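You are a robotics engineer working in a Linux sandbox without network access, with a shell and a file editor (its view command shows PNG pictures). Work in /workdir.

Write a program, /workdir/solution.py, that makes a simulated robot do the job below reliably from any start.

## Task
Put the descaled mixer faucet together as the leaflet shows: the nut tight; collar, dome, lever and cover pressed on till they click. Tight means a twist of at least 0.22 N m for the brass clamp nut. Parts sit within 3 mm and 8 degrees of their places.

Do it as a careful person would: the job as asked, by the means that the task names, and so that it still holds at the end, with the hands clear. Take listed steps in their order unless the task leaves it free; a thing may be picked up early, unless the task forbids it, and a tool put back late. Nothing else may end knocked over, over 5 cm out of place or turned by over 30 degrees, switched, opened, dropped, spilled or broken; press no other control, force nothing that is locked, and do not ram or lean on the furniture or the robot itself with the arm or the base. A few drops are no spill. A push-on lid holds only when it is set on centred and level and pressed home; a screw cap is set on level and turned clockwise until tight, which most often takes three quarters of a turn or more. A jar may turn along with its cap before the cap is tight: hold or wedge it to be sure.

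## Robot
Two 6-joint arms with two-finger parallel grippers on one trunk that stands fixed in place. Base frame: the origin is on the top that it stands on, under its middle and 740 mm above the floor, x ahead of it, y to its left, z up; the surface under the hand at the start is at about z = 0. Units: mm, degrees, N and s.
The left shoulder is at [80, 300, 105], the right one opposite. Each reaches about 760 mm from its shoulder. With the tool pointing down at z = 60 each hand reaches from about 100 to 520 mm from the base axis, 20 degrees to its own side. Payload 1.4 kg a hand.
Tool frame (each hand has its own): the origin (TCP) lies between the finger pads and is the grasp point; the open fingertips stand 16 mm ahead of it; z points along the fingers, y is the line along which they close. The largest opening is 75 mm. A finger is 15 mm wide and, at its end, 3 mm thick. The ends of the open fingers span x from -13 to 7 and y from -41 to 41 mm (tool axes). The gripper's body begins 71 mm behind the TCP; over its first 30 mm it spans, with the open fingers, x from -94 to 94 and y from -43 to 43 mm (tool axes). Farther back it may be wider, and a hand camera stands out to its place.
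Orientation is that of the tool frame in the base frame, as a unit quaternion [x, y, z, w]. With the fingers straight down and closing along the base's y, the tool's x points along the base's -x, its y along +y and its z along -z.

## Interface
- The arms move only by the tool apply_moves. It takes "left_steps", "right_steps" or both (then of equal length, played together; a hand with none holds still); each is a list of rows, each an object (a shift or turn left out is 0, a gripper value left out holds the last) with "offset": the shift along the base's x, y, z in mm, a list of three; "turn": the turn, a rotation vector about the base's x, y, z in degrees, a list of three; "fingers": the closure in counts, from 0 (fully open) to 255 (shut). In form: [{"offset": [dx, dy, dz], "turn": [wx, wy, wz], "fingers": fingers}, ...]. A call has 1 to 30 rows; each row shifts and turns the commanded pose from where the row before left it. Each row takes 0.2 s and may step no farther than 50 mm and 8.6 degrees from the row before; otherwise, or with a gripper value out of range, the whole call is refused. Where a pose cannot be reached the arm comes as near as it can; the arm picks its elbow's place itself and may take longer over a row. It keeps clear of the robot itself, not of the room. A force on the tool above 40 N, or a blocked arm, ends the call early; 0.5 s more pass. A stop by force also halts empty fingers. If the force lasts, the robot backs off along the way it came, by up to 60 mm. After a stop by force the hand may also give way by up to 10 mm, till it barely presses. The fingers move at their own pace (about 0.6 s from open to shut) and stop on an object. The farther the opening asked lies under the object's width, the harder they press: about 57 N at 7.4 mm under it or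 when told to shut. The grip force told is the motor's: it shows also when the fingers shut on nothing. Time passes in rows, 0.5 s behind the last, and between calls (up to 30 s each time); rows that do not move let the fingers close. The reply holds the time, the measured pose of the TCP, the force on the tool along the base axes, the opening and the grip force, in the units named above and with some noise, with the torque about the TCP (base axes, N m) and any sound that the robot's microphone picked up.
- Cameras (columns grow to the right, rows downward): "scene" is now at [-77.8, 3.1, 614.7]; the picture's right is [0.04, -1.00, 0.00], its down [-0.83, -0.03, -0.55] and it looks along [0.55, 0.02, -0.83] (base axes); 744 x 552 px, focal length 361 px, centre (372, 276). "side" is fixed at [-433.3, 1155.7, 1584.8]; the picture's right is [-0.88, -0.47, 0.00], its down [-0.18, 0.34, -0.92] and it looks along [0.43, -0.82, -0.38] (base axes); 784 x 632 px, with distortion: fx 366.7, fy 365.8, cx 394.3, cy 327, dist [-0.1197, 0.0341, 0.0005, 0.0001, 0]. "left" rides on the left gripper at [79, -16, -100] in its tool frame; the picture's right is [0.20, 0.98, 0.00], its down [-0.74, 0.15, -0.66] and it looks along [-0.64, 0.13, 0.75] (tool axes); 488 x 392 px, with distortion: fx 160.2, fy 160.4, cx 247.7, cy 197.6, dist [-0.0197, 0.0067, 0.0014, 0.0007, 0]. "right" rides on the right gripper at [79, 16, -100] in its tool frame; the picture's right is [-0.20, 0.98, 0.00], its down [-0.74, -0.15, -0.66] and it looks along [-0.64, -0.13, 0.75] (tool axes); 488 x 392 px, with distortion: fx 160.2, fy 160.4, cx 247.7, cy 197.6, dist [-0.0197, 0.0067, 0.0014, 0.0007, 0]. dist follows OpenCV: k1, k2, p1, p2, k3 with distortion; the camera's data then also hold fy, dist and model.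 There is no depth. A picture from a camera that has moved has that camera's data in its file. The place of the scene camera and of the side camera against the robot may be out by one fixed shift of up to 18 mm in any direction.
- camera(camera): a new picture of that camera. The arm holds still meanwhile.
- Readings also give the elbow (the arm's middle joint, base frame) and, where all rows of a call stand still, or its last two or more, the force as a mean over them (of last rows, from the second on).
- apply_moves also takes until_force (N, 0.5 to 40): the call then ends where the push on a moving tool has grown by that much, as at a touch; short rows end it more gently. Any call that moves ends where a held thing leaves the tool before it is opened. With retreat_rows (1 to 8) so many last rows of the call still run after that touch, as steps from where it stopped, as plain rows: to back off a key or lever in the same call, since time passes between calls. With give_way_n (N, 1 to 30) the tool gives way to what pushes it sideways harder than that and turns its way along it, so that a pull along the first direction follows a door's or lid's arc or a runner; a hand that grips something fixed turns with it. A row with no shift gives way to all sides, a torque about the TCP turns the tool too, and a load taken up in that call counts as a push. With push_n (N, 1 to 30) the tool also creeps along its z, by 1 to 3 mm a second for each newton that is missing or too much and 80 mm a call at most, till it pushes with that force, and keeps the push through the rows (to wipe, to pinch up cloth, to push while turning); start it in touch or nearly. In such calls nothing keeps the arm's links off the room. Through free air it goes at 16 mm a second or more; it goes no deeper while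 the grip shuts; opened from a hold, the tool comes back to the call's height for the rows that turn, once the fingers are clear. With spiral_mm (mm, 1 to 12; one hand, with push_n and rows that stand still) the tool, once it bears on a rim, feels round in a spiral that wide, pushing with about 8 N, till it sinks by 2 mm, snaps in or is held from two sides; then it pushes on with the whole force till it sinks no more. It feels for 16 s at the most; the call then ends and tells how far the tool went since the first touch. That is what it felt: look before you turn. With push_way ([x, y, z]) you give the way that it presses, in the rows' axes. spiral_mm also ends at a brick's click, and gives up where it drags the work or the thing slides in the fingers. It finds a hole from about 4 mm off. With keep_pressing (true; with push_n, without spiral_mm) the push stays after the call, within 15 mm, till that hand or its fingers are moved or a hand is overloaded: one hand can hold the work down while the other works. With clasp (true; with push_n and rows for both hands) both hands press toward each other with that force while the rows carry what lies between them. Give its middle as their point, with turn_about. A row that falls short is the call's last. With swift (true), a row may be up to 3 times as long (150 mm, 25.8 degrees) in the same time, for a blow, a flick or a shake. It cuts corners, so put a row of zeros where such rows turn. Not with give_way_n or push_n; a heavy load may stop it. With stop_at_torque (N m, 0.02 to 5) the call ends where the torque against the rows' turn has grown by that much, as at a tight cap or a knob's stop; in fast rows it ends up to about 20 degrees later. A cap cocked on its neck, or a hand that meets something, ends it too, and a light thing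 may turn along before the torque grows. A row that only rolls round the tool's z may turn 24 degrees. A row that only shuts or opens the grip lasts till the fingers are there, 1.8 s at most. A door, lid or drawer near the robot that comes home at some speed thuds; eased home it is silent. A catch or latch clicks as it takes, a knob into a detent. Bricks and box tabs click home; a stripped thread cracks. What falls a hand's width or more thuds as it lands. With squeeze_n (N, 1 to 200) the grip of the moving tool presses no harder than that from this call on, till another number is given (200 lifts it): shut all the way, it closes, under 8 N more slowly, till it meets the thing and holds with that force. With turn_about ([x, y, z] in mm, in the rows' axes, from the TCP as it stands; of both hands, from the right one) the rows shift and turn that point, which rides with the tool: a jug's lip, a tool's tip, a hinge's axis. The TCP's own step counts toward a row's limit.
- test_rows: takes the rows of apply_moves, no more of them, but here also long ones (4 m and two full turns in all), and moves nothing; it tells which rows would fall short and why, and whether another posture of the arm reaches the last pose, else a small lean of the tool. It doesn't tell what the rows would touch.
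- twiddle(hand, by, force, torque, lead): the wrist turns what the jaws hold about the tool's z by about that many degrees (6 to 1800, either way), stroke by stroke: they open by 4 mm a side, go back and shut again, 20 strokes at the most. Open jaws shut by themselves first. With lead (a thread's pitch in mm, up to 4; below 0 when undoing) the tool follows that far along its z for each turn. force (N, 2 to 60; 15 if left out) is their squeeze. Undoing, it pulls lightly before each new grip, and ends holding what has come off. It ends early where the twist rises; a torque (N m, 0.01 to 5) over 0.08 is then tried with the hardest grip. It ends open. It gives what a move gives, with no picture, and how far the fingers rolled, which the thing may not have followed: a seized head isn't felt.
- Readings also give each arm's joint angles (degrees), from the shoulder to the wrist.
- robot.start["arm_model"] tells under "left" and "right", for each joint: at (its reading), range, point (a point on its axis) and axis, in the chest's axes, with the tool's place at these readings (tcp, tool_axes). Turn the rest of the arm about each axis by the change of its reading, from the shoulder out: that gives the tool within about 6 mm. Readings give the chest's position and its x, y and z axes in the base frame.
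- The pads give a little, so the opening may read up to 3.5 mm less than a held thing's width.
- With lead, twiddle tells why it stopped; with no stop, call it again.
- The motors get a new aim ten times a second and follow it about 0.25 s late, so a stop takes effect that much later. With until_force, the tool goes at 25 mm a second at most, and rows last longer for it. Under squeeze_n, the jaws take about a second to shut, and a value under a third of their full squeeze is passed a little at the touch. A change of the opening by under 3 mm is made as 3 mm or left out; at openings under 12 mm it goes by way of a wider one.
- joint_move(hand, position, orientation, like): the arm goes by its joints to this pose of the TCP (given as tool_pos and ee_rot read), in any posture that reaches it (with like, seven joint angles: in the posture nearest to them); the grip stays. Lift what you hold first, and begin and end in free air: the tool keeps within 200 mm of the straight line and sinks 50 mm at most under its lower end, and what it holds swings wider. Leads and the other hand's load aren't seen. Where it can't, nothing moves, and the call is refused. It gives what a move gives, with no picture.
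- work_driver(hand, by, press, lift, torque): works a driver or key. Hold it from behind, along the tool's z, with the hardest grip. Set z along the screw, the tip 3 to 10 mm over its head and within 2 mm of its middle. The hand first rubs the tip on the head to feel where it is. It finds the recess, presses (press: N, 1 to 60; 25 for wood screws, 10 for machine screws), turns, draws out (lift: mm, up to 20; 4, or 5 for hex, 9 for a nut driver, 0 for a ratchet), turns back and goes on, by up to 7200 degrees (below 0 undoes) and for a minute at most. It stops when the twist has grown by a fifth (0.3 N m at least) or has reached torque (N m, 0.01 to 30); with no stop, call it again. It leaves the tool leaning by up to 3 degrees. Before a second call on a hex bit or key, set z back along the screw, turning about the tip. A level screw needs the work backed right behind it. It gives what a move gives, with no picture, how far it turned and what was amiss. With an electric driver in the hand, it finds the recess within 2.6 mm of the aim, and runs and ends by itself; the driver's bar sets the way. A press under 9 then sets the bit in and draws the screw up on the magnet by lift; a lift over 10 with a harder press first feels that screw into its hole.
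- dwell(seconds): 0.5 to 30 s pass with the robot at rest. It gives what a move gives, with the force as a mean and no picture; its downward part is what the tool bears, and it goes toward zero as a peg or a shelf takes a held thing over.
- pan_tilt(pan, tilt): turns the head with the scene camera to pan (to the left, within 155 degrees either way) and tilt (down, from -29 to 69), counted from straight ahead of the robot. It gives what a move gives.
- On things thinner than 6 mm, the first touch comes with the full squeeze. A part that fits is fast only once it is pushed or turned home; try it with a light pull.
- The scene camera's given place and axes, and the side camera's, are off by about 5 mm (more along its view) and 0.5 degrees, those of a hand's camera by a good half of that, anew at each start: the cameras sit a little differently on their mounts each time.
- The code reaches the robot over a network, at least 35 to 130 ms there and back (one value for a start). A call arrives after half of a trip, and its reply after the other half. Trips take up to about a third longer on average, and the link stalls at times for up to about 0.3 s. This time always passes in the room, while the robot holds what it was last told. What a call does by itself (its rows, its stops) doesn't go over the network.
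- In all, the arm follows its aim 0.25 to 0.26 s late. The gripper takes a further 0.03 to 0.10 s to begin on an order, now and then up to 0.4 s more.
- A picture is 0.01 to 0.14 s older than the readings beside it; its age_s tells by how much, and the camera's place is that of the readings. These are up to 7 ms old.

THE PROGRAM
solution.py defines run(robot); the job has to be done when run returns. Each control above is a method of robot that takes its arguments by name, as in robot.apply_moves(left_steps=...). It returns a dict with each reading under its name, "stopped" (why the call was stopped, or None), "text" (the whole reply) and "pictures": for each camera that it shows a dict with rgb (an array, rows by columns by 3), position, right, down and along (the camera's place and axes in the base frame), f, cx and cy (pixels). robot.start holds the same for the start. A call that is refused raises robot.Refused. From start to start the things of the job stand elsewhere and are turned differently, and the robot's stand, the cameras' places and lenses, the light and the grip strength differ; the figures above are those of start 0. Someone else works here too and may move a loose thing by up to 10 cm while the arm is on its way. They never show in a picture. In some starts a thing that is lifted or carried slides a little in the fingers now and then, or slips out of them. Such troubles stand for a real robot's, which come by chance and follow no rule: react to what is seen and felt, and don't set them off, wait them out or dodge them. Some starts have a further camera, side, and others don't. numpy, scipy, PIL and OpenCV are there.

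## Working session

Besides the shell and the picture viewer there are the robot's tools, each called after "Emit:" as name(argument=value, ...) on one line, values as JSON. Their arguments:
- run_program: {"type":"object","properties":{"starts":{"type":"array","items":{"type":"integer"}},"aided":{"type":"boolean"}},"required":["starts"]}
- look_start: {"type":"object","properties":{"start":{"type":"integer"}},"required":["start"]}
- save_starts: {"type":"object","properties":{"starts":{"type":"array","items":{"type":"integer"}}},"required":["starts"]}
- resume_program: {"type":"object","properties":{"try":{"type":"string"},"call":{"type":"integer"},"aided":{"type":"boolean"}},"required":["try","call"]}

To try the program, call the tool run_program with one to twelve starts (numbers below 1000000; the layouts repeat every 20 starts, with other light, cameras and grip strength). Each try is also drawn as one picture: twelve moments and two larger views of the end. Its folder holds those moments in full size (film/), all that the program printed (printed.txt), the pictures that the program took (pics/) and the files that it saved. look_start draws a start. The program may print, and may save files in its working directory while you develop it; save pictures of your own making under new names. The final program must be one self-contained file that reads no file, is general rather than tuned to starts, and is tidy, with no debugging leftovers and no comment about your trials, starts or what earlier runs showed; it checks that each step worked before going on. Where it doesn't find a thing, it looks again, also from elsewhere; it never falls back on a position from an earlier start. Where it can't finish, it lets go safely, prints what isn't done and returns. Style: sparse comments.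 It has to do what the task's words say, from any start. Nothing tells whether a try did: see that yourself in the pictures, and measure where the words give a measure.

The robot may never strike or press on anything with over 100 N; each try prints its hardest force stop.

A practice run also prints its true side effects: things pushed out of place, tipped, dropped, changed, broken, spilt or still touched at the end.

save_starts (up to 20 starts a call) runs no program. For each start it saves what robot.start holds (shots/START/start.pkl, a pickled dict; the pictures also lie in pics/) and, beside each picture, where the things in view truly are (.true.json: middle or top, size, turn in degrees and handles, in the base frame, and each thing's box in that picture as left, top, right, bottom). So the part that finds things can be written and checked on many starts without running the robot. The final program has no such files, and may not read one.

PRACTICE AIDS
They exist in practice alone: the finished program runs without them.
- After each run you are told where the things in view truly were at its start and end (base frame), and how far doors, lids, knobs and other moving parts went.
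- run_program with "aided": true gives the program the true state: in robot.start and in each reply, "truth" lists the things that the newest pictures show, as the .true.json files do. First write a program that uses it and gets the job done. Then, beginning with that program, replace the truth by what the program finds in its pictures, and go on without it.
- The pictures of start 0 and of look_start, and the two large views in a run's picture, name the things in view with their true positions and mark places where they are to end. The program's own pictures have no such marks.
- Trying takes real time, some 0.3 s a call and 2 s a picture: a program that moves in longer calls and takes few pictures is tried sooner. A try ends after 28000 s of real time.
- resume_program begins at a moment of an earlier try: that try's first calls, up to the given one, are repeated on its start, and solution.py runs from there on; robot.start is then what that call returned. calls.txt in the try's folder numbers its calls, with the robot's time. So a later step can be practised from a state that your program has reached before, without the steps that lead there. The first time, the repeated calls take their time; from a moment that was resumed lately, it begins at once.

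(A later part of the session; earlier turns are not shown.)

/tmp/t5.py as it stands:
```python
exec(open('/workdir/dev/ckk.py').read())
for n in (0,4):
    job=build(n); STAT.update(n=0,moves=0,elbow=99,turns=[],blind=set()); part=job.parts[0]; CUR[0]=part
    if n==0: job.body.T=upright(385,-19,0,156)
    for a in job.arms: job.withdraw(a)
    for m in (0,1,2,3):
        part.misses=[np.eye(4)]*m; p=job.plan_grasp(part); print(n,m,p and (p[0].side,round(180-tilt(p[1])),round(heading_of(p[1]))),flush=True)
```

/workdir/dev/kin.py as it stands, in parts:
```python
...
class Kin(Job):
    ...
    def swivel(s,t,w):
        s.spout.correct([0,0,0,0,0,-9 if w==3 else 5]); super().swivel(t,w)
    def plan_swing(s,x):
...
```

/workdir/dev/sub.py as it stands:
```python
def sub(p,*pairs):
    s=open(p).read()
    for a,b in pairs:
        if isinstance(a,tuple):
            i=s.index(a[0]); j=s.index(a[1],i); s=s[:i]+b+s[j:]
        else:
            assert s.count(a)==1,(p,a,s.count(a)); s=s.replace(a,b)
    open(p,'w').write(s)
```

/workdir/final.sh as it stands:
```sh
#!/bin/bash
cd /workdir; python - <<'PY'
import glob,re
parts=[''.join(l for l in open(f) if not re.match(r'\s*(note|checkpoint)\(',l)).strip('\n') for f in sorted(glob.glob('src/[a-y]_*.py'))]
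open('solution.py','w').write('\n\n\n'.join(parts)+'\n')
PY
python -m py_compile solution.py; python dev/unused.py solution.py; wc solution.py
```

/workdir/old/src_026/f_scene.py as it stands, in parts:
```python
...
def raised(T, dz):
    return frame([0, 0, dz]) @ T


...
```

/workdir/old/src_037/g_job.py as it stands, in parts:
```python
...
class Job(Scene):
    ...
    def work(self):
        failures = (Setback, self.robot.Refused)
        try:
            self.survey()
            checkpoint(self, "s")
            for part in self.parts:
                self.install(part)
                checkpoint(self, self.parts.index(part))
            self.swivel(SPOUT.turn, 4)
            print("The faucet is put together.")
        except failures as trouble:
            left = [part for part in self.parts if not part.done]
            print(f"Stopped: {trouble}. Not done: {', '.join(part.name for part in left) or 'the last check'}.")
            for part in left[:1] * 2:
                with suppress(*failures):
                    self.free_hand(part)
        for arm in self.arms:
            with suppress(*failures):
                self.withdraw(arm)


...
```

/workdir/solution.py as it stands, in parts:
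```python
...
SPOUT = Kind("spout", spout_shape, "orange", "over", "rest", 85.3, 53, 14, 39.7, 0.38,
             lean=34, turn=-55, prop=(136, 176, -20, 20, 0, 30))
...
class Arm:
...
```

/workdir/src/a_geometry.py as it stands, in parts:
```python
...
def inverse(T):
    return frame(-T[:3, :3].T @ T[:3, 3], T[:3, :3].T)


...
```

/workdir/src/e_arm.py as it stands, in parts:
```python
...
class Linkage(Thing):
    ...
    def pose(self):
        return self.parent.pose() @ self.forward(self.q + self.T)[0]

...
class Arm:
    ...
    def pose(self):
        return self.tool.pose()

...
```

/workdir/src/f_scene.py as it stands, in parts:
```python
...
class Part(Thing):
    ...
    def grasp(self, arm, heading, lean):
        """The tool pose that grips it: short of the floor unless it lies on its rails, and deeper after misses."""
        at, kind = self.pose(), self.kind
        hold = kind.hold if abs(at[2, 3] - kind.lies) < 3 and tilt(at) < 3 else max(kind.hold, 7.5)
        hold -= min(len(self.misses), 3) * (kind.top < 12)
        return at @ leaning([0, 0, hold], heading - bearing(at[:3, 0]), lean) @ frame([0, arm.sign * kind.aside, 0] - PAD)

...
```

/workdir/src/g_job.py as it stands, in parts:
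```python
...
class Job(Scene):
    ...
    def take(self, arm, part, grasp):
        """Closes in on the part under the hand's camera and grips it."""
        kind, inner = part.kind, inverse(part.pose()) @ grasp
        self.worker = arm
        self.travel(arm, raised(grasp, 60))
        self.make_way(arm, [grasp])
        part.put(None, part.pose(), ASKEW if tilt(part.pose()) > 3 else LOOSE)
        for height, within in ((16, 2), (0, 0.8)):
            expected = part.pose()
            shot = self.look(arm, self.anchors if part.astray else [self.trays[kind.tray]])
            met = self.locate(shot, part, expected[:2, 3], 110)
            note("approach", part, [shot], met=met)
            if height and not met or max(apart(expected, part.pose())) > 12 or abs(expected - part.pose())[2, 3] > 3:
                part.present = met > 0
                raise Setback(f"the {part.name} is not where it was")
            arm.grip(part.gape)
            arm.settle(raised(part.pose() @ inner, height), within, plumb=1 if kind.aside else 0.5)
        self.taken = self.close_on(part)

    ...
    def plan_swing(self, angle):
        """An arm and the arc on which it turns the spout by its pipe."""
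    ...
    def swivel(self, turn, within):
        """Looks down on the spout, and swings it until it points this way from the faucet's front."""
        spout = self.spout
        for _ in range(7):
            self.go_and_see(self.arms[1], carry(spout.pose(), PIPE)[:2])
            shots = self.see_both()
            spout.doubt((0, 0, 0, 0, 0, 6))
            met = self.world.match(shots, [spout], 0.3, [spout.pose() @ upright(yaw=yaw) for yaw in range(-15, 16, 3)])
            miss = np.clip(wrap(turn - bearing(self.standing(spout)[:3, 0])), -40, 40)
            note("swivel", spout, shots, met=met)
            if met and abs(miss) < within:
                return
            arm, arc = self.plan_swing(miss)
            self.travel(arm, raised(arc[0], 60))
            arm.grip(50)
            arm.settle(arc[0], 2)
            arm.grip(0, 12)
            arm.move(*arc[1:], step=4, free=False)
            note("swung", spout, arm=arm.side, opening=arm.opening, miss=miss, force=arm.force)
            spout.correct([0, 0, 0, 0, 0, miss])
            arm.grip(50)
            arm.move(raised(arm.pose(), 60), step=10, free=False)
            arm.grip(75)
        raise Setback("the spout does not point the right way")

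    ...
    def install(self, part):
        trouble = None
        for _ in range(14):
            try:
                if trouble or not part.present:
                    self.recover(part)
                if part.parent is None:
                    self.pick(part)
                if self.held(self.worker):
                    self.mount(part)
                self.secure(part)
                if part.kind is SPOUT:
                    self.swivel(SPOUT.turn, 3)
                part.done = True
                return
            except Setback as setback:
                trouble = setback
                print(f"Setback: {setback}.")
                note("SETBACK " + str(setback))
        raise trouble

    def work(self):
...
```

```bash
cd /workdir; export OMP_NUM_THREADS=1; rm -rf /tmp/s409; cp -r src /tmp/s409; sed -i 's/self.swivel(SPOUT.turn, 3)/self.swivel(SPOUT.turn, 2.7)/' /tmp/s409/g_job.py
(timeout 75 python dev/rp.py -s /tmp/s409 038_start409 > /tmp/r409.txt 2>&1 &)
python - <<'E'
import sys; sys.path.insert(0,'dev')
from sub import sub
sub('src/f_scene.py',
('''short of the floor unless it lies on its rails, and deeper after misses."""''','''short of the floor unless it lies on its rails."""'''),
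("        hold -= min(len(self.misses), 3) * (kind.top < 12)\n",""))
sub('src/g_job.py',
('''        """Closes in on the part under the hand's camera and grips it."""
        kind, inner = part.kind, inverse(part.pose()) @ grasp
''','''        """Closes in on the part under the hand's camera and grips it; a flat one deeper after each miss."""
        kind, inner = part.kind, inverse(part.pose()) @ grasp
        deeper = min(len(part.misses), 3) * (kind.top < 12)
'''),
("raised(part.pose() @ inner, height), within","raised(part.pose() @ inner, height - deeper), within"))
E
timeout 60 python /tmp/t5.py | tr '\n' ';'; python - <<'E'
import cv2,glob,numpy as np
g=sorted(glob.glob('/workdir/runs/038_start403/pics/*.png'),key=lambda f:int(f.split('/')[-1].split('_')[0])); print(len(g))
ims=[cv2.putText(cv2.resize(cv2.imread(x)[::-1,::-1],(326,261)),x.split('/')[-1][:-4],(5,20),0,.6,(0,255,0),2) for x in g[128:176:2]]
cv2.imwrite('/tmp/a.png',np.vstack([np.hstack(ims[k:k+6]) for k in range(0,24,6)]))
E
sleep 35; grep -E "swivel|swung|SETB|END" runs/re_038_start409/log.txt | head -30 | cut -c1-130
```

```text
0 0 ('right', 42, 54);0 1 ('right', 42, 54);0 2 ('right', 42, 54);0 3 ('right', 42, 54);4 0 ('right', 42, 7);4 1 ('right', 42, 7);4 2 ('right', 42, 7);4 3 ('right', 42, 7);323
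[205] swivel spou on [-0.1  0.1 85.1] t0.7 y-58.0 | body.75 | body.74 #28 met=0.59
[205] swung spou on [-0.1  0.1 85.1] t0.7 y-58.0 arm=left opening=52 miss=3.0 force=[ 0.  -0.3 -0.1]
[223] swivel spou on [-0.1  0.2 85. ] t0.8 y-63.8 | body.70 | body.72 #29 met=0.59
[223] swung spou on [-0.1  0.2 85. ] t0.8 y-63.8 arm=left opening=52 miss=8.8 force=[ 0.  -0.3 -0.1]
[239] swivel spou on [-0.1  0.2 85. ] t0.9 y-62.7 | body.76 | body.74 #30 met=0.61
[239] swung spou on [-0.1  0.2 85. ] t0.9 y-62.7 arm=left opening=52 miss=7.7 force=[ 0.  -0.3 -0.1]
[256] swivel spou on [-0.1  0.3 84.9] t0.9 y-62.7 | body.75 | body.73 #31 met=0.61
[256] swung spou on [-0.1  0.3 84.9] t0.9 y-62.7 arm=left opening=52 miss=7.7 force=[ 0.  -0.3 -0.1]
```

View /tmp/a.png

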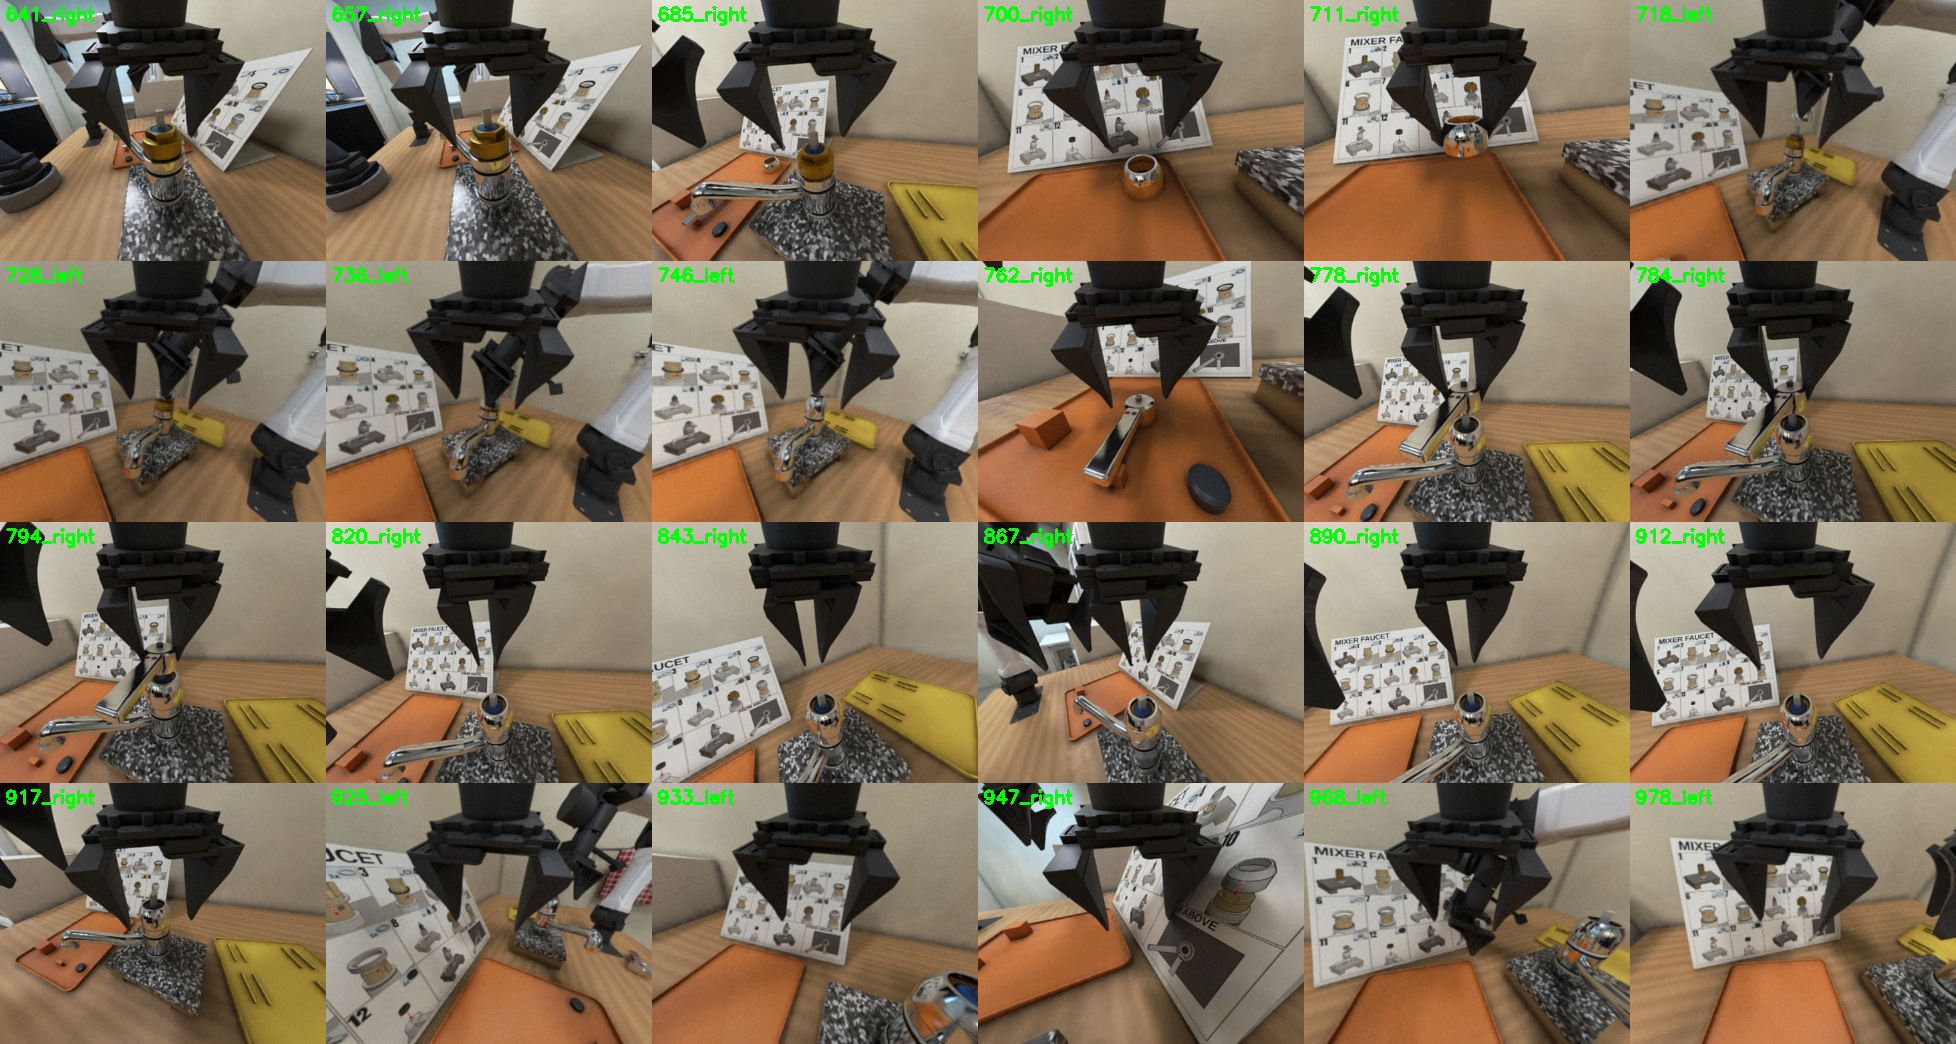

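```bash
cd /workdir; python - <<'E'
import sys; sys.path.insert(0,'dev')
from sub import sub
sub('src/g_job.py',
("""        spout = self.spout
        for _ in range(7):""","""        spout, lead = self.spout, 0
        for attempt in range(7):"""),
("""            arm, arc = self.plan_swing(miss)
""","""            # What a swing fell short by is added to the next.
            lead = np.clip(lead + miss * (attempt > 0 and abs(miss) < 15), -12, 12)
            arm, arc = self.plan_swing(miss + lead)
"""),
("self.swivel(SPOUT.turn, 3)","self.swivel(SPOUT.turn, 4)"))
E
sed -i 's/-9 if w==3 else 5/-9 if w==4 else 7/' dev/kin.py
export OMP_NUM_THREADS=1; python dev/kin.py 0 | cut -c1-200 & python dev/kin.py 4 | cut -c1-200; wait
./final.sh; cp solution.py old/solution_final.py; diff old/solution_038.py solution.py
cat >> solution.py <<'E'


import time
_t0, _send, _swivel = time.time(), Arm.send, Job.swivel
class _Cap(Exception): pass
def _capped(self, *a, **k):
    if time.time() - _t0 > 3300: raise _Cap()
    return _send(self, *a, **k)
Arm.send = _capped
Job.swivel = lambda self, turn, within: _swivel(self, turn, 2.7 if within == 4 else within)
_plan = Job.plan_swing
def _told(self, angle):
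    print(f"swing {angle:.1f}")
    return _plan(self, angle)
Job.plan_swing = _told
def run(robot):
    job = Job(robot)
    try: job.work()
    except _Cap: print("CUT OFF by the test's time cap at", [p.name for p in job.parts if not p.done])
E
python -m py_compile solution.py
```

```text
4 [357. -53.] 8 21s elbow 50 r42 r26 l34 r26 r26 r26 r34 r26 l34 l42 l38 ['l28', 'cartridge', 'l28']  OK
0 [335.  11.] -25 26s elbow 52 r42 r26 l34 r26 r26 r26 r34 r26 l30 l30 l46 ['l28', 'cartridge', 'l28']  OK
unused local edges {'eye'}
never read: []
undefined: set()
long lines: []
 1847 10962 91111 solution.py
930c930
<         """The tool pose that grips it: short of the floor unless it lies on its rails, and deeper after misses."""
---
>         """The tool pose that grips it: short of the floor unless it lies on its rails."""
933d932
<         hold -= min(len(self.misses), 3) * (kind.top < 12)
1365c1364
<         """Closes in on the part under the hand's camera and grips it."""
---
>         """Closes in on the part under the hand's camera and grips it; a flat one deeper after each miss."""
1366a1366
>         deeper = min(len(part.misses), 3) * (kind.top < 12)
1379c1379
<             arm.settle(raised(part.pose() @ inner, height), within, plumb=1 if kind.aside else 0.5)
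---
>             arm.settle(raised(part.pose() @ inner, height - deeper), within, plumb=1 if kind.aside else 0.5)
1708,1709c1708,1709
<         spout = self.spout
<         for _ in range(7):
---
>         spout, lead = self.spout, 0
>         for attempt in range(7):
1717c1717,1719
<             arm, arc = self.plan_swing(miss)
---
>             # What a swing fell short by is added to the next.
>             lead = np.clip(lead + miss * (attempt > 0 and abs(miss) < 15), -12, 12)
>             arm, arc = self.plan_swing(miss + lead)
1817c1819
<                     self.swivel(SPOUT.turn, 3)
---
>                     self.swivel(SPOUT.turn, 4)
```

Emit:
run_program(starts=[400,409,412,413,414,415,416,417], aided=true)

```text
start 400: the program ran to its end; ended at 1202 s after 805 calls; force stops 0; side effects: none; picture: runs/039_start400/film.png
truly, at the start (base frame, mm): faucet body middle [335.0, 11.0, 80.0], turned -115.0 degrees; white glide ring middle [446.0, -201.0, 15.0], turned -92.0 degrees; black seal ring middle [440.0, -341.0, 15.0], turned -92.0 degrees; swivel spout middle [370.0, 345.0, 39.0], turned -90.0 degrees; black seal ring middle [361.0, -197.0, 15.0], turned -92.0 degrees; white glide ring middle [355.0, -337.0, 15.0], turned -92.0 degrees; blue mixer cartridge middle [266.0, -269.0, 41.0], turned -2.0 degrees; chrome collar middle [274.0, -193.0, 10.0], turned -92.0 degrees; brass clamp nut middle [267.0, -343.0, 18.0], turned -92.0 degrees; chrome dome middle [451.0, 210.0, 21.0], turned -90.0 degrees; mixer lever middle [308.0, 255.0, 20.0], turned -90.0 degrees; grey screw cover middle [278.0, 192.0, 10.0], turned -90.0 degrees; orange tray middle [363.0, 280.0, 17.0], turned -90.0 degrees; yellow tray middle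 [358.0, -267.0, 6.0], turned -92.0 degrees; faucet leaflet middle [623.0, 303.0, 133.0], turned -92.0 degrees; address label middle [340.0, 550.0, -225.0], turned -90.0 degrees
truly, at the end (base frame, mm): faucet body middle [325.0, 5.0, 80.0], turned -107.0 degrees; white glide ring middle [325.0, 5.0, 77.0], turned -51.0 degrees; black seal ring middle [325.0, 5.0, 128.0], turned -29.0 degrees; swivel spout middle [303.0, 73.0, 119.0], turned -162.0 degrees; black seal ring middle [325.0, 5.0, 82.0], turned -60.0 degrees; white glide ring middle [325.0, 5.0, 133.0], turned -29.0 degrees; blue mixer cartridge middle [323.0, 6.0, 163.0], turned -108.0 degrees; chrome collar middle [325.0, 5.0, 142.0], turned -83.0 degrees; brass clamp nut middle [325.0, 5.0, 163.0], turned -41.0 degrees; chrome dome middle [325.0, 5.0, 165.0], turned -116.0 degrees; mixer lever middle [293.0, 16.0, 199.0], turned -108.0 degrees; grey screw cover middle [324.0, 5.0, 215.0], turned -87.0 degrees; orange tray middle [365.0, 281.0, 17.0], turned -90.0 degrees; yellow tray middle [358.0, -267.0, 6.0], turned -92.0 degrees; faucet leaflet middle [623.0, 303.0, 133.0], turned -92.0 degrees
swing 35.3
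swing -25.1
swing -20.2
swing 11.3
The faucet is put together.

start 409: the program ran to its end; ended at 1479 s after 1006 calls; force stops 0; side effects: none; picture: runs/039_start409/film.png
truly, at the start (base frame, mm): faucet body middle [350.0, 3.0, 80.0], turned -114.0 degrees; white glide ring middle [462.0, -222.0, 15.0], turned -98.0 degrees; black seal ring middle [443.0, -361.0, 15.0], turned -98.0 degrees; swivel spout middle [370.0, 345.0, 39.0], turned -90.0 degrees; black seal ring middle [378.0, -210.0, 15.0], turned -98.0 degrees; white glide ring middle [359.0, -349.0, 15.0], turned -98.0 degrees; blue mixer cartridge middle [277.0, -273.0, 41.0], turned -8.0 degrees; chrome collar middle [292.0, -198.0, 10.0], turned -98.0 degrees; brass clamp nut middle [270.0, -347.0, 18.0], turned -98.0 degrees; chrome dome middle [451.0, 210.0, 21.0], turned -90.0 degrees; mixer lever middle [308.0, 255.0, 20.0], turned -90.0 degrees; grey screw cover middle [278.0, 192.0, 10.0], turned -90.0 degrees; orange tray middle [363.0, 280.0, 17.0], turned -90.0 degrees; yellow tray middle [369.0, -280.0, 6.0], turned -98.0 degrees; faucet leaflet middle [627.0, 306.0, 133.0], turned -89.0 degrees
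truly, at the end (base frame, mm): faucet body middle [350.0, 3.0, 80.0], turned -114.0 degrees; white glide ring middle [350.0, 3.0, 77.0], turned -63.0 degrees; black seal ring middle [350.0, 3.0, 128.0], turned 37.0 degrees; swivel spout middle [333.0, 72.0, 119.0], turned -166.0 degrees; black seal ring middle [350.0, 3.0, 82.0], turned -63.0 degrees; white glide ring middle [350.0, 4.0, 133.0], turned -43.0 degrees; blue mixer cartridge middle [348.0, 4.0, 163.0], turned -114.0 degrees; chrome collar middle [350.0, 3.0, 142.0], turned -94.0 degrees; brass clamp nut middle [350.0, 3.0, 163.0], turned -83.0 degrees; chrome dome middle [350.0, 3.0, 165.0], turned -123.0 degrees; mixer lever middle [320.0, 18.0, 199.0], turned -115.0 degrees; grey screw cover middle [350.0, 3.0, 215.0], turned -100.0 degrees; orange tray middle [363.0, 280.0, 17.0], turned -90.0 degrees; yellow tray middle [369.0, -280.0, 6.0], turned -98.0 degrees; faucet leaflet middle [627.0, 306.0, 133.0], turned -89.0 degrees
Setback: the black seal ring does not seat.
Setback: the black seal ring does not seat.
Setback: the nut is not where it was.
The faucet is put together.

start 412: the program ran to its end; ended at 1117 s after 794 calls; force stops 0; side effects: none; picture: runs/039_start412/film.png
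truly, at the start (base frame, mm): faucet body middle [354.0, -3.0, 80.0], turned -81.0 degrees; white glide ring middle [414.0, -192.0, 15.0], turned -89.0 degrees; black seal ring middle [417.0, -332.0, 15.0], turned -89.0 degrees; swivel spout middle [320.0, 345.0, 39.0], turned -90.0 degrees; black seal ring middle [329.0, -194.0, 15.0], turned -89.0 degrees; white glide ring middle [332.0, -334.0, 15.0], turned -89.0 degrees; blue mixer cartridge middle [239.0, -272.0, 41.0], turned 1.0 degrees; chrome collar middle [242.0, -195.0, 10.0], turned -89.0 degrees; brass clamp nut middle [245.0, -345.0, 18.0], turned -89.0 degrees; chrome dome middle [401.0, 210.0, 21.0], turned -90.0 degrees; mixer lever middle [258.0, 255.0, 20.0], turned -90.0 degrees; grey screw cover middle [228.0, 192.0, 10.0], turned -90.0 degrees; yellow tray middle [331.0, -264.0, 6.0], turned -89.0 degrees; orange tray middle [313.0, 280.0, 17.0], turned -90.0 degrees; faucet leaflet middle [562.0, 312.0, 133.0], turned -90.0 degrees
truly, at the end (base frame, mm): faucet body middle [354.0, -4.0, 80.0], turned -81.0 degrees; white glide ring middle [354.0, -3.0, 77.0], turned -62.0 degrees; black seal ring middle [355.0, -4.0, 128.0], turned -34.0 degrees; swivel spout middle [306.0, 49.0, 119.0], turned -137.0 degrees; black seal ring middle [355.0, -3.0, 82.0], turned -56.0 degrees; white glide ring middle [354.0, -3.0, 133.0], turned -37.0 degrees; blue mixer cartridge middle [353.0, -3.0, 163.0], turned -81.0 degrees; chrome collar middle [354.0, -4.0, 142.0], turned -53.0 degrees; brass clamp nut middle [354.0, -4.0, 163.0], turned -23.0 degrees; chrome dome middle [354.0, -4.0, 165.0], turned -122.0 degrees; mixer lever middle [321.0, -8.0, 199.0], turned -82.0 degrees; grey screw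 cover middle [354.0, -3.0, 215.0], turned -62.0 degrees; orange tray middle [314.0, 279.0, 17.0], turned -90.0 degrees; yellow tray middle [331.0, -264.0, 6.0], turned -89.0 degrees; faucet leaflet middle [562.0, 312.0, 133.0], turned -90.0 degrees
The faucet is put together.

start 413: the program ran to its end; ended at 1112 s after 703 calls; force stops 0; side effects: none; picture: runs/039_start413/film.png
truly, at the start (base frame, mm): faucet body middle [377.0, 14.0, 80.0], turned -111.0 degrees; white glide ring middle [447.0, -208.0, 15.0], turned -89.0 degrees; black seal ring middle [449.0, -348.0, 15.0], turned -89.0 degrees; swivel spout middle [370.0, 345.0, 39.0], turned -90.0 degrees; black seal ring middle [362.0, -210.0, 15.0], turned -89.0 degrees; white glide ring middle [364.0, -350.0, 15.0], turned -89.0 degrees; blue mixer cartridge middle [271.0, -287.0, 41.0], turned 1.0 degrees; chrome collar middle [275.0, -211.0, 10.0], turned -89.0 degrees; brass clamp nut middle [276.0, -361.0, 18.0], turned -89.0 degrees; chrome dome middle [451.0, 210.0, 21.0], turned -90.0 degrees; mixer lever middle [308.0, 255.0, 20.0], turned -90.0 degrees; grey screw cover middle [278.0, 192.0, 10.0], turned -90.0 degrees; orange tray middle [363.0, 280.0, 17.0], turned -90.0 degrees; yellow tray middle [363.0, -280.0, 6.0], turned -89.0 degrees; faucet leaflet middle [610.0, 306.0, 133.0], turned -90.0 degrees; address label middle [340.0, 550.0, -225.0], turned -90.0 degrees
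truly, at the end (base frame, mm): faucet body middle [377.0, 14.0, 80.0], turned -111.0 degrees; white glide ring middle [377.0, 14.0, 133.0], turned -58.0 degrees; black seal ring middle [377.0, 14.0, 128.0], turned -35.0 degrees; swivel spout middle [361.0, 83.0, 119.0], turned -167.0 degrees; black seal ring middle [377.0, 13.0, 82.0], turned -58.0 degrees; white glide ring middle [378.0, 14.0, 77.0], turned -35.0 degrees; blue mixer cartridge middle [376.0, 14.0, 163.0], turned -112.0 degrees; chrome collar middle [377.0, 14.0, 142.0], turned -88.0 degrees; brass clamp nut middle [377.0, 14.0, 163.0], turned -41.0 degrees; chrome dome middle [377.0, 14.0, 165.0], turned -100.0 degrees; mixer lever middle [346.0, 25.0, 199.0], turned -110.0 degrees; grey screw cover middle [377.0, 13.0, 215.0], turned -105.0 degrees; yellow tray middle [363.0, -280.0, 6.0], turned -89.0 degrees; orange tray middle [363.0, 280.0, 17.0], turned -90.0 degrees; faucet leaflet middle [610.0, 306.0, 133.0], turned -90.0 degrees
The faucet is put together.

start 414: the program ran to its end; ended at 1089 s after 726 calls; force stops 0; side effects: none; picture: runs/039_start414/film.png
truly, at the start (base frame, mm): faucet body middle [348.0, -3.0, 80.0], turned -107.0 degrees; white glide ring middle [456.0, -221.0, 15.0], turned -98.0 degrees; black seal ring middle [437.0, -360.0, 15.0], turned -98.0 degrees; swivel spout middle [374.0, 343.0, 39.0], turned -90.0 degrees; black seal ring middle [372.0, -209.0, 15.0], turned -98.0 degrees; white glide ring middle [352.0, -348.0, 15.0], turned -98.0 degrees; blue mixer cartridge middle [270.0, -272.0, 41.0], turned -8.0 degrees; chrome collar middle [286.0, -197.0, 10.0], turned -98.0 degrees; brass clamp nut middle [264.0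, -346.0, 18.0], turned -98.0 degrees; chrome dome middle [454.0, 208.0, 21.0], turned -90.0 degrees; mixer lever middle [311.0, 253.0, 20.0], turned -90.0 degrees; grey screw cover middle [281.0, 190.0, 10.0], turned -90.0 degrees; orange tray middle [366.0, 278.0, 17.0], turned -90.0 degrees; yellow tray middle [362.0, -279.0, 6.0], turned -98.0 degrees; faucet leaflet middle [618.0, 277.0, 133.0], turned -91.0 degrees; address label middle [340.0, 550.0, -225.0], turned -90.0 degrees
truly, at the end (base frame, mm): faucet body middle [348.0, -3.0, 80.0], turned -107.0 degrees; white glide ring middle [348.0, -4.0, 77.0], turned -64.0 degrees; black seal ring middle [348.0, -4.0, 128.0], turned -43.0 degrees; swivel spout middle [324.0, 63.0, 119.0], turned -160.0 degrees; black seal ring middle [348.0, -4.0, 82.0], turned -42.0 degrees; white glide ring middle [348.0, -3.0, 133.0], turned -43.0 degrees; blue mixer cartridge middle [346.0, -3.0, 163.0], turned -108.0 degrees; chrome collar middle [348.0, -3.0, 142.0], turned -97.0 degrees; brass clamp nut middle [348.0, -3.0, 163.0], turned -80.0 degrees; chrome dome middle [348.0, -3.0, 165.0], turned -125.0 degrees; mixer lever middle [316.0, 7.0, 199.0], turned -108.0 degrees; grey screw cover middle [347.0, -3.0, 215.0], turned -81.0 degrees; orange tray middle [366.0, 278.0, 17.0], turned -90.0 degrees; yellow tray middle [362.0, -278.0, 6.0], turned -98.0 degrees; faucet leaflet middle [618.0, 277.0, 133.0], turned -91.0 degrees
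Setback: the nut is not where it was.
The faucet is put together.

start 415: the program ran to its end; ended at 1077 s after 701 calls; force stops 0; side effects: none; picture: runs/039_start415/film.png
truly, at the start (base frame, mm): faucet body middle [368.0, -43.0, 80.0], turned -71.0 degrees; white glide ring middle [456.0, -279.0, 15.0], turned -99.0 degrees; black seal ring middle [434.0, -418.0, 15.0], turned -99.0 degrees; swivel spout middle [368.0, 291.0, 39.0], turned -89.0 degrees; black seal ring middle [372.0, -266.0, 15.0], turned -99.0 degrees; white glide ring middle [350.0, -404.0, 15.0], turned -99.0 degrees; blue mixer cartridge middle [269.0, -327.0, 41.0], turned -9.0 degrees; chrome collar middle [286.0, -252.0, 10.0], turned -99.0 degrees; brass clamp nut middle [261.0, -400.0, 18.0], turned -99.0 degrees; chrome dome middle [452.0, 158.0, 21.0], turned -89.0 degrees; mixer lever middle [308.0, 199.0, 20.0], turned -89.0 degrees; yellow tray middle [361.0, -335.0, 6.0], turned -99.0 degrees; orange tray middle [362.0, 226.0, 17.0], turned -89.0 degrees; faucet leaflet middle [630.0, 247.0, 133.0], turned -91.0 degrees; address label middle [340.0, 500.0, -225.0], turned -90.0 degrees; label feeder middle [366.0, 500.0, -262.0], turned -90.0 degrees
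truly, at the end (base frame, mm): faucet body middle [368.0, -43.0, 80.0], turned -71.0 degrees; white glide ring middle [369.0, -43.0, 77.0], turned -63.0 degrees; black seal ring middle [369.0, -43.0, 128.0], turned -39.0 degrees; swivel spout middle [311.0, -1.0, 119.0], turned -126.0 degrees; black seal ring middle [368.0, -43.0, 82.0], turned -50.0 degrees; white glide ring middle [368.0, -43.0, 133.0], turned -42.0 degrees; blue mixer cartridge middle [367.0, -44.0, 163.0], turned -71.0 degrees; chrome collar middle [368.0, -43.0, 142.0], turned -92.0 degrees; brass clamp nut middle [368.0, -43.0, 163.0], turned -49.0 degrees; chrome dome middle [368.0, -43.0, 165.0], turned -116.0 degrees; mixer lever middle [337.0, -55.0, 199.0], turned -70.0 degrees; grey screw cover middle [368.0, -43.0, 215.0], turned -100.0 degrees; yellow tray middle [361.0, -335.0, 6.0], turned -99.0 degrees; orange tray middle [362.0, 226.0, 17.0], turned -89.0 degrees; faucet leaflet middle [630.0, 247.0, 133.0], turned -91.0 degrees
The faucet is put together.

start 416: the program ran to its end; ended at 1161 s after 771 calls; force stops 0; side effects: none; picture: runs/039_start416/film.png
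truly, at the start (base frame, mm): faucet body middle [356.0, 11.0, 80.0], turned -81.0 degrees; white glide ring middle [443.0, -178.0, 15.0], turned -80.0 degrees; black seal ring middle [467.0, -316.0, 15.0], turned -80.0 degrees; swivel spout middle [370.0, 345.0, 39.0], turned -90.0 degrees; black seal ring middle [359.0, -193.0, 15.0], turned -80.0 degrees; white glide ring middle [383.0, -331.0, 15.0], turned -80.0 degrees; blue mixer cartridge middle [282.0, -283.0, 41.0], turned 10.0 degrees; chrome collar middle [274.0, -207.0, 10.0], turned -80.0 degrees; brass clamp nut middle [298.0, -355.0, 18.0], turned -80.0 degrees; chrome dome middle [451.0, 210.0, 21.0], turned -90.0 degrees; mixer lever middle [308.0, 255.0, 20.0], turned -90.0 degrees; grey screw cover middle [278.0, 192.0, 10.0], turned -90.0 degrees; orange tray middle [363.0, 280.0, 17.0], turned -90.0 degrees; yellow tray middle [371.0, -262.0, 6.0], turned -80.0 degrees; faucet leaflet middle [622.0, 287.0, 133.0], turned -93.0 degrees
truly, at the end (base frame, mm): faucet body middle [357.0, 11.0, 80.0], turned -82.0 degrees; white glide ring middle [357.0, 11.0, 133.0], turned -52.0 degrees; black seal ring middle [357.0, 10.0, 128.0], turned -21.0 degrees; swivel spout middle [308.0, 62.0, 119.0], turned -137.0 degrees; black seal ring middle [357.0, 10.0, 82.0], turned -45.0 degrees; white glide ring middle [357.0, 11.0, 77.0], turned -40.0 degrees; blue mixer cartridge middle [356.0, 11.0, 163.0], turned -83.0 degrees; chrome collar middle [357.0, 11.0, 142.0], turned -47.0 degrees; brass clamp nut middle [357.0, 11.0, 163.0], turned -37.0 degrees; chrome dome middle [357.0, 11.0, 165.0], turned -121.0 degrees; mixer lever middle [324.0, 6.0, 199.0], turned -82.0 degrees; grey screw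 cover middle [357.0, 11.0, 215.0], turned -46.0 degrees; orange tray middle [364.0, 280.0, 17.0], turned -90.0 degrees; yellow tray middle [371.0, -262.0, 6.0], turned -80.0 degrees; faucet leaflet middle [622.0, 287.0, 133.0], turned -93.0 degrees
Setback: the lever is not where it was.
Setback: the cover slid in the grip.
The faucet is put together.

start 417: the program ran to its end; ended at 1367 s after 935 calls; force stops 0; side effects: mixer button is still touched; picture: runs/039_start417/film.png
truly, at the start (base frame, mm): faucet body middle [361.0, -31.0, 80.0], turned -84.0 degrees; white glide ring middle [451.0, -262.0, 15.0], turned -89.0 degrees; black seal ring middle [454.0, -402.0, 15.0], turned -89.0 degrees; swivel spout middle [370.0, 295.0, 39.0], turned -90.0 degrees; black seal ring middle [367.0, -264.0, 15.0], turned -89.0 degrees; white glide ring middle [369.0, -404.0, 15.0], turned -89.0 degrees; blue mixer cartridge middle [276.0, -342.0, 41.0], turned 1.0 degrees; chrome collar middle [280.0, -265.0, 10.0], turned -89.0 degrees; brass clamp nut middle [281.0, -415.0, 18.0], turned -89.0 degrees; chrome dome middle [451.0, 160.0, 21.0], turned -90.0 degrees; mixer lever middle [308.0, 205.0, 20.0], turned -90.0 degrees; yellow tray middle [368.0, -334.0, 6.0], turned -89.0 degrees; orange tray middle [363.0, 230.0, 17.0], turned -90.0 degrees; faucet leaflet middle [625.0, 219.0, 133.0], turned -91.0 degrees
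truly, at the end (base frame, mm): faucet body middle [361.0, -31.0, 80.0], turned -84.0 degrees; white glide ring middle [361.0, -32.0, 77.0], turned -50.0 degrees; black seal ring middle [360.0, -31.0, 128.0], turned -25.0 degrees; swivel spout middle [313.0, 21.0, 119.0], turned -138.0 degrees; black seal ring middle [361.0, -32.0, 82.0], turned -50.0 degrees; white glide ring middle [360.0, -31.0, 133.0], turned -39.0 degrees; blue mixer cartridge middle [359.0, -31.0, 163.0], turned -85.0 degrees; chrome collar middle [361.0, -31.0, 142.0], turned -57.0 degrees; brass clamp nut middle [361.0, -31.0, 163.0], turned -38.0 degrees; chrome dome middle [361.0, -31.0, 165.0], turned -118.0 degrees; mixer lever middle [328.0, -33.0, 199.0], turned -86.0 degrees; grey screw cover middle [362.0, -30.0, 236.0], turned -136.0 degrees; orange tray middle [363.0, 230.0, 17.0], turned -90.0 degrees; yellow tray middle [368.0, -334.0, 6.0], turned -89.0 degrees; faucet leaflet middle [625.0, 219.0, 133.0], turned -91.0 degrees
Setback: the lever slid in the grip.
Setback: the cover is not where it was.
CUT OFF by the test's time cap at ['cover']
```

```bash
cd /workdir; ./final.sh; cmp solution.py old/solution_final.py && echo same; grep -n -E "note\(|checkpoint|truth|_Cap|import time|open\(" solution.py | head; tail -4 solution.py
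```

```text
unused local edges {'eye'}
never read: []
undefined: set()
long lines: []
 1847 10962 91111 solution.py
same


def run(robot):
    Job(robot).work()
```

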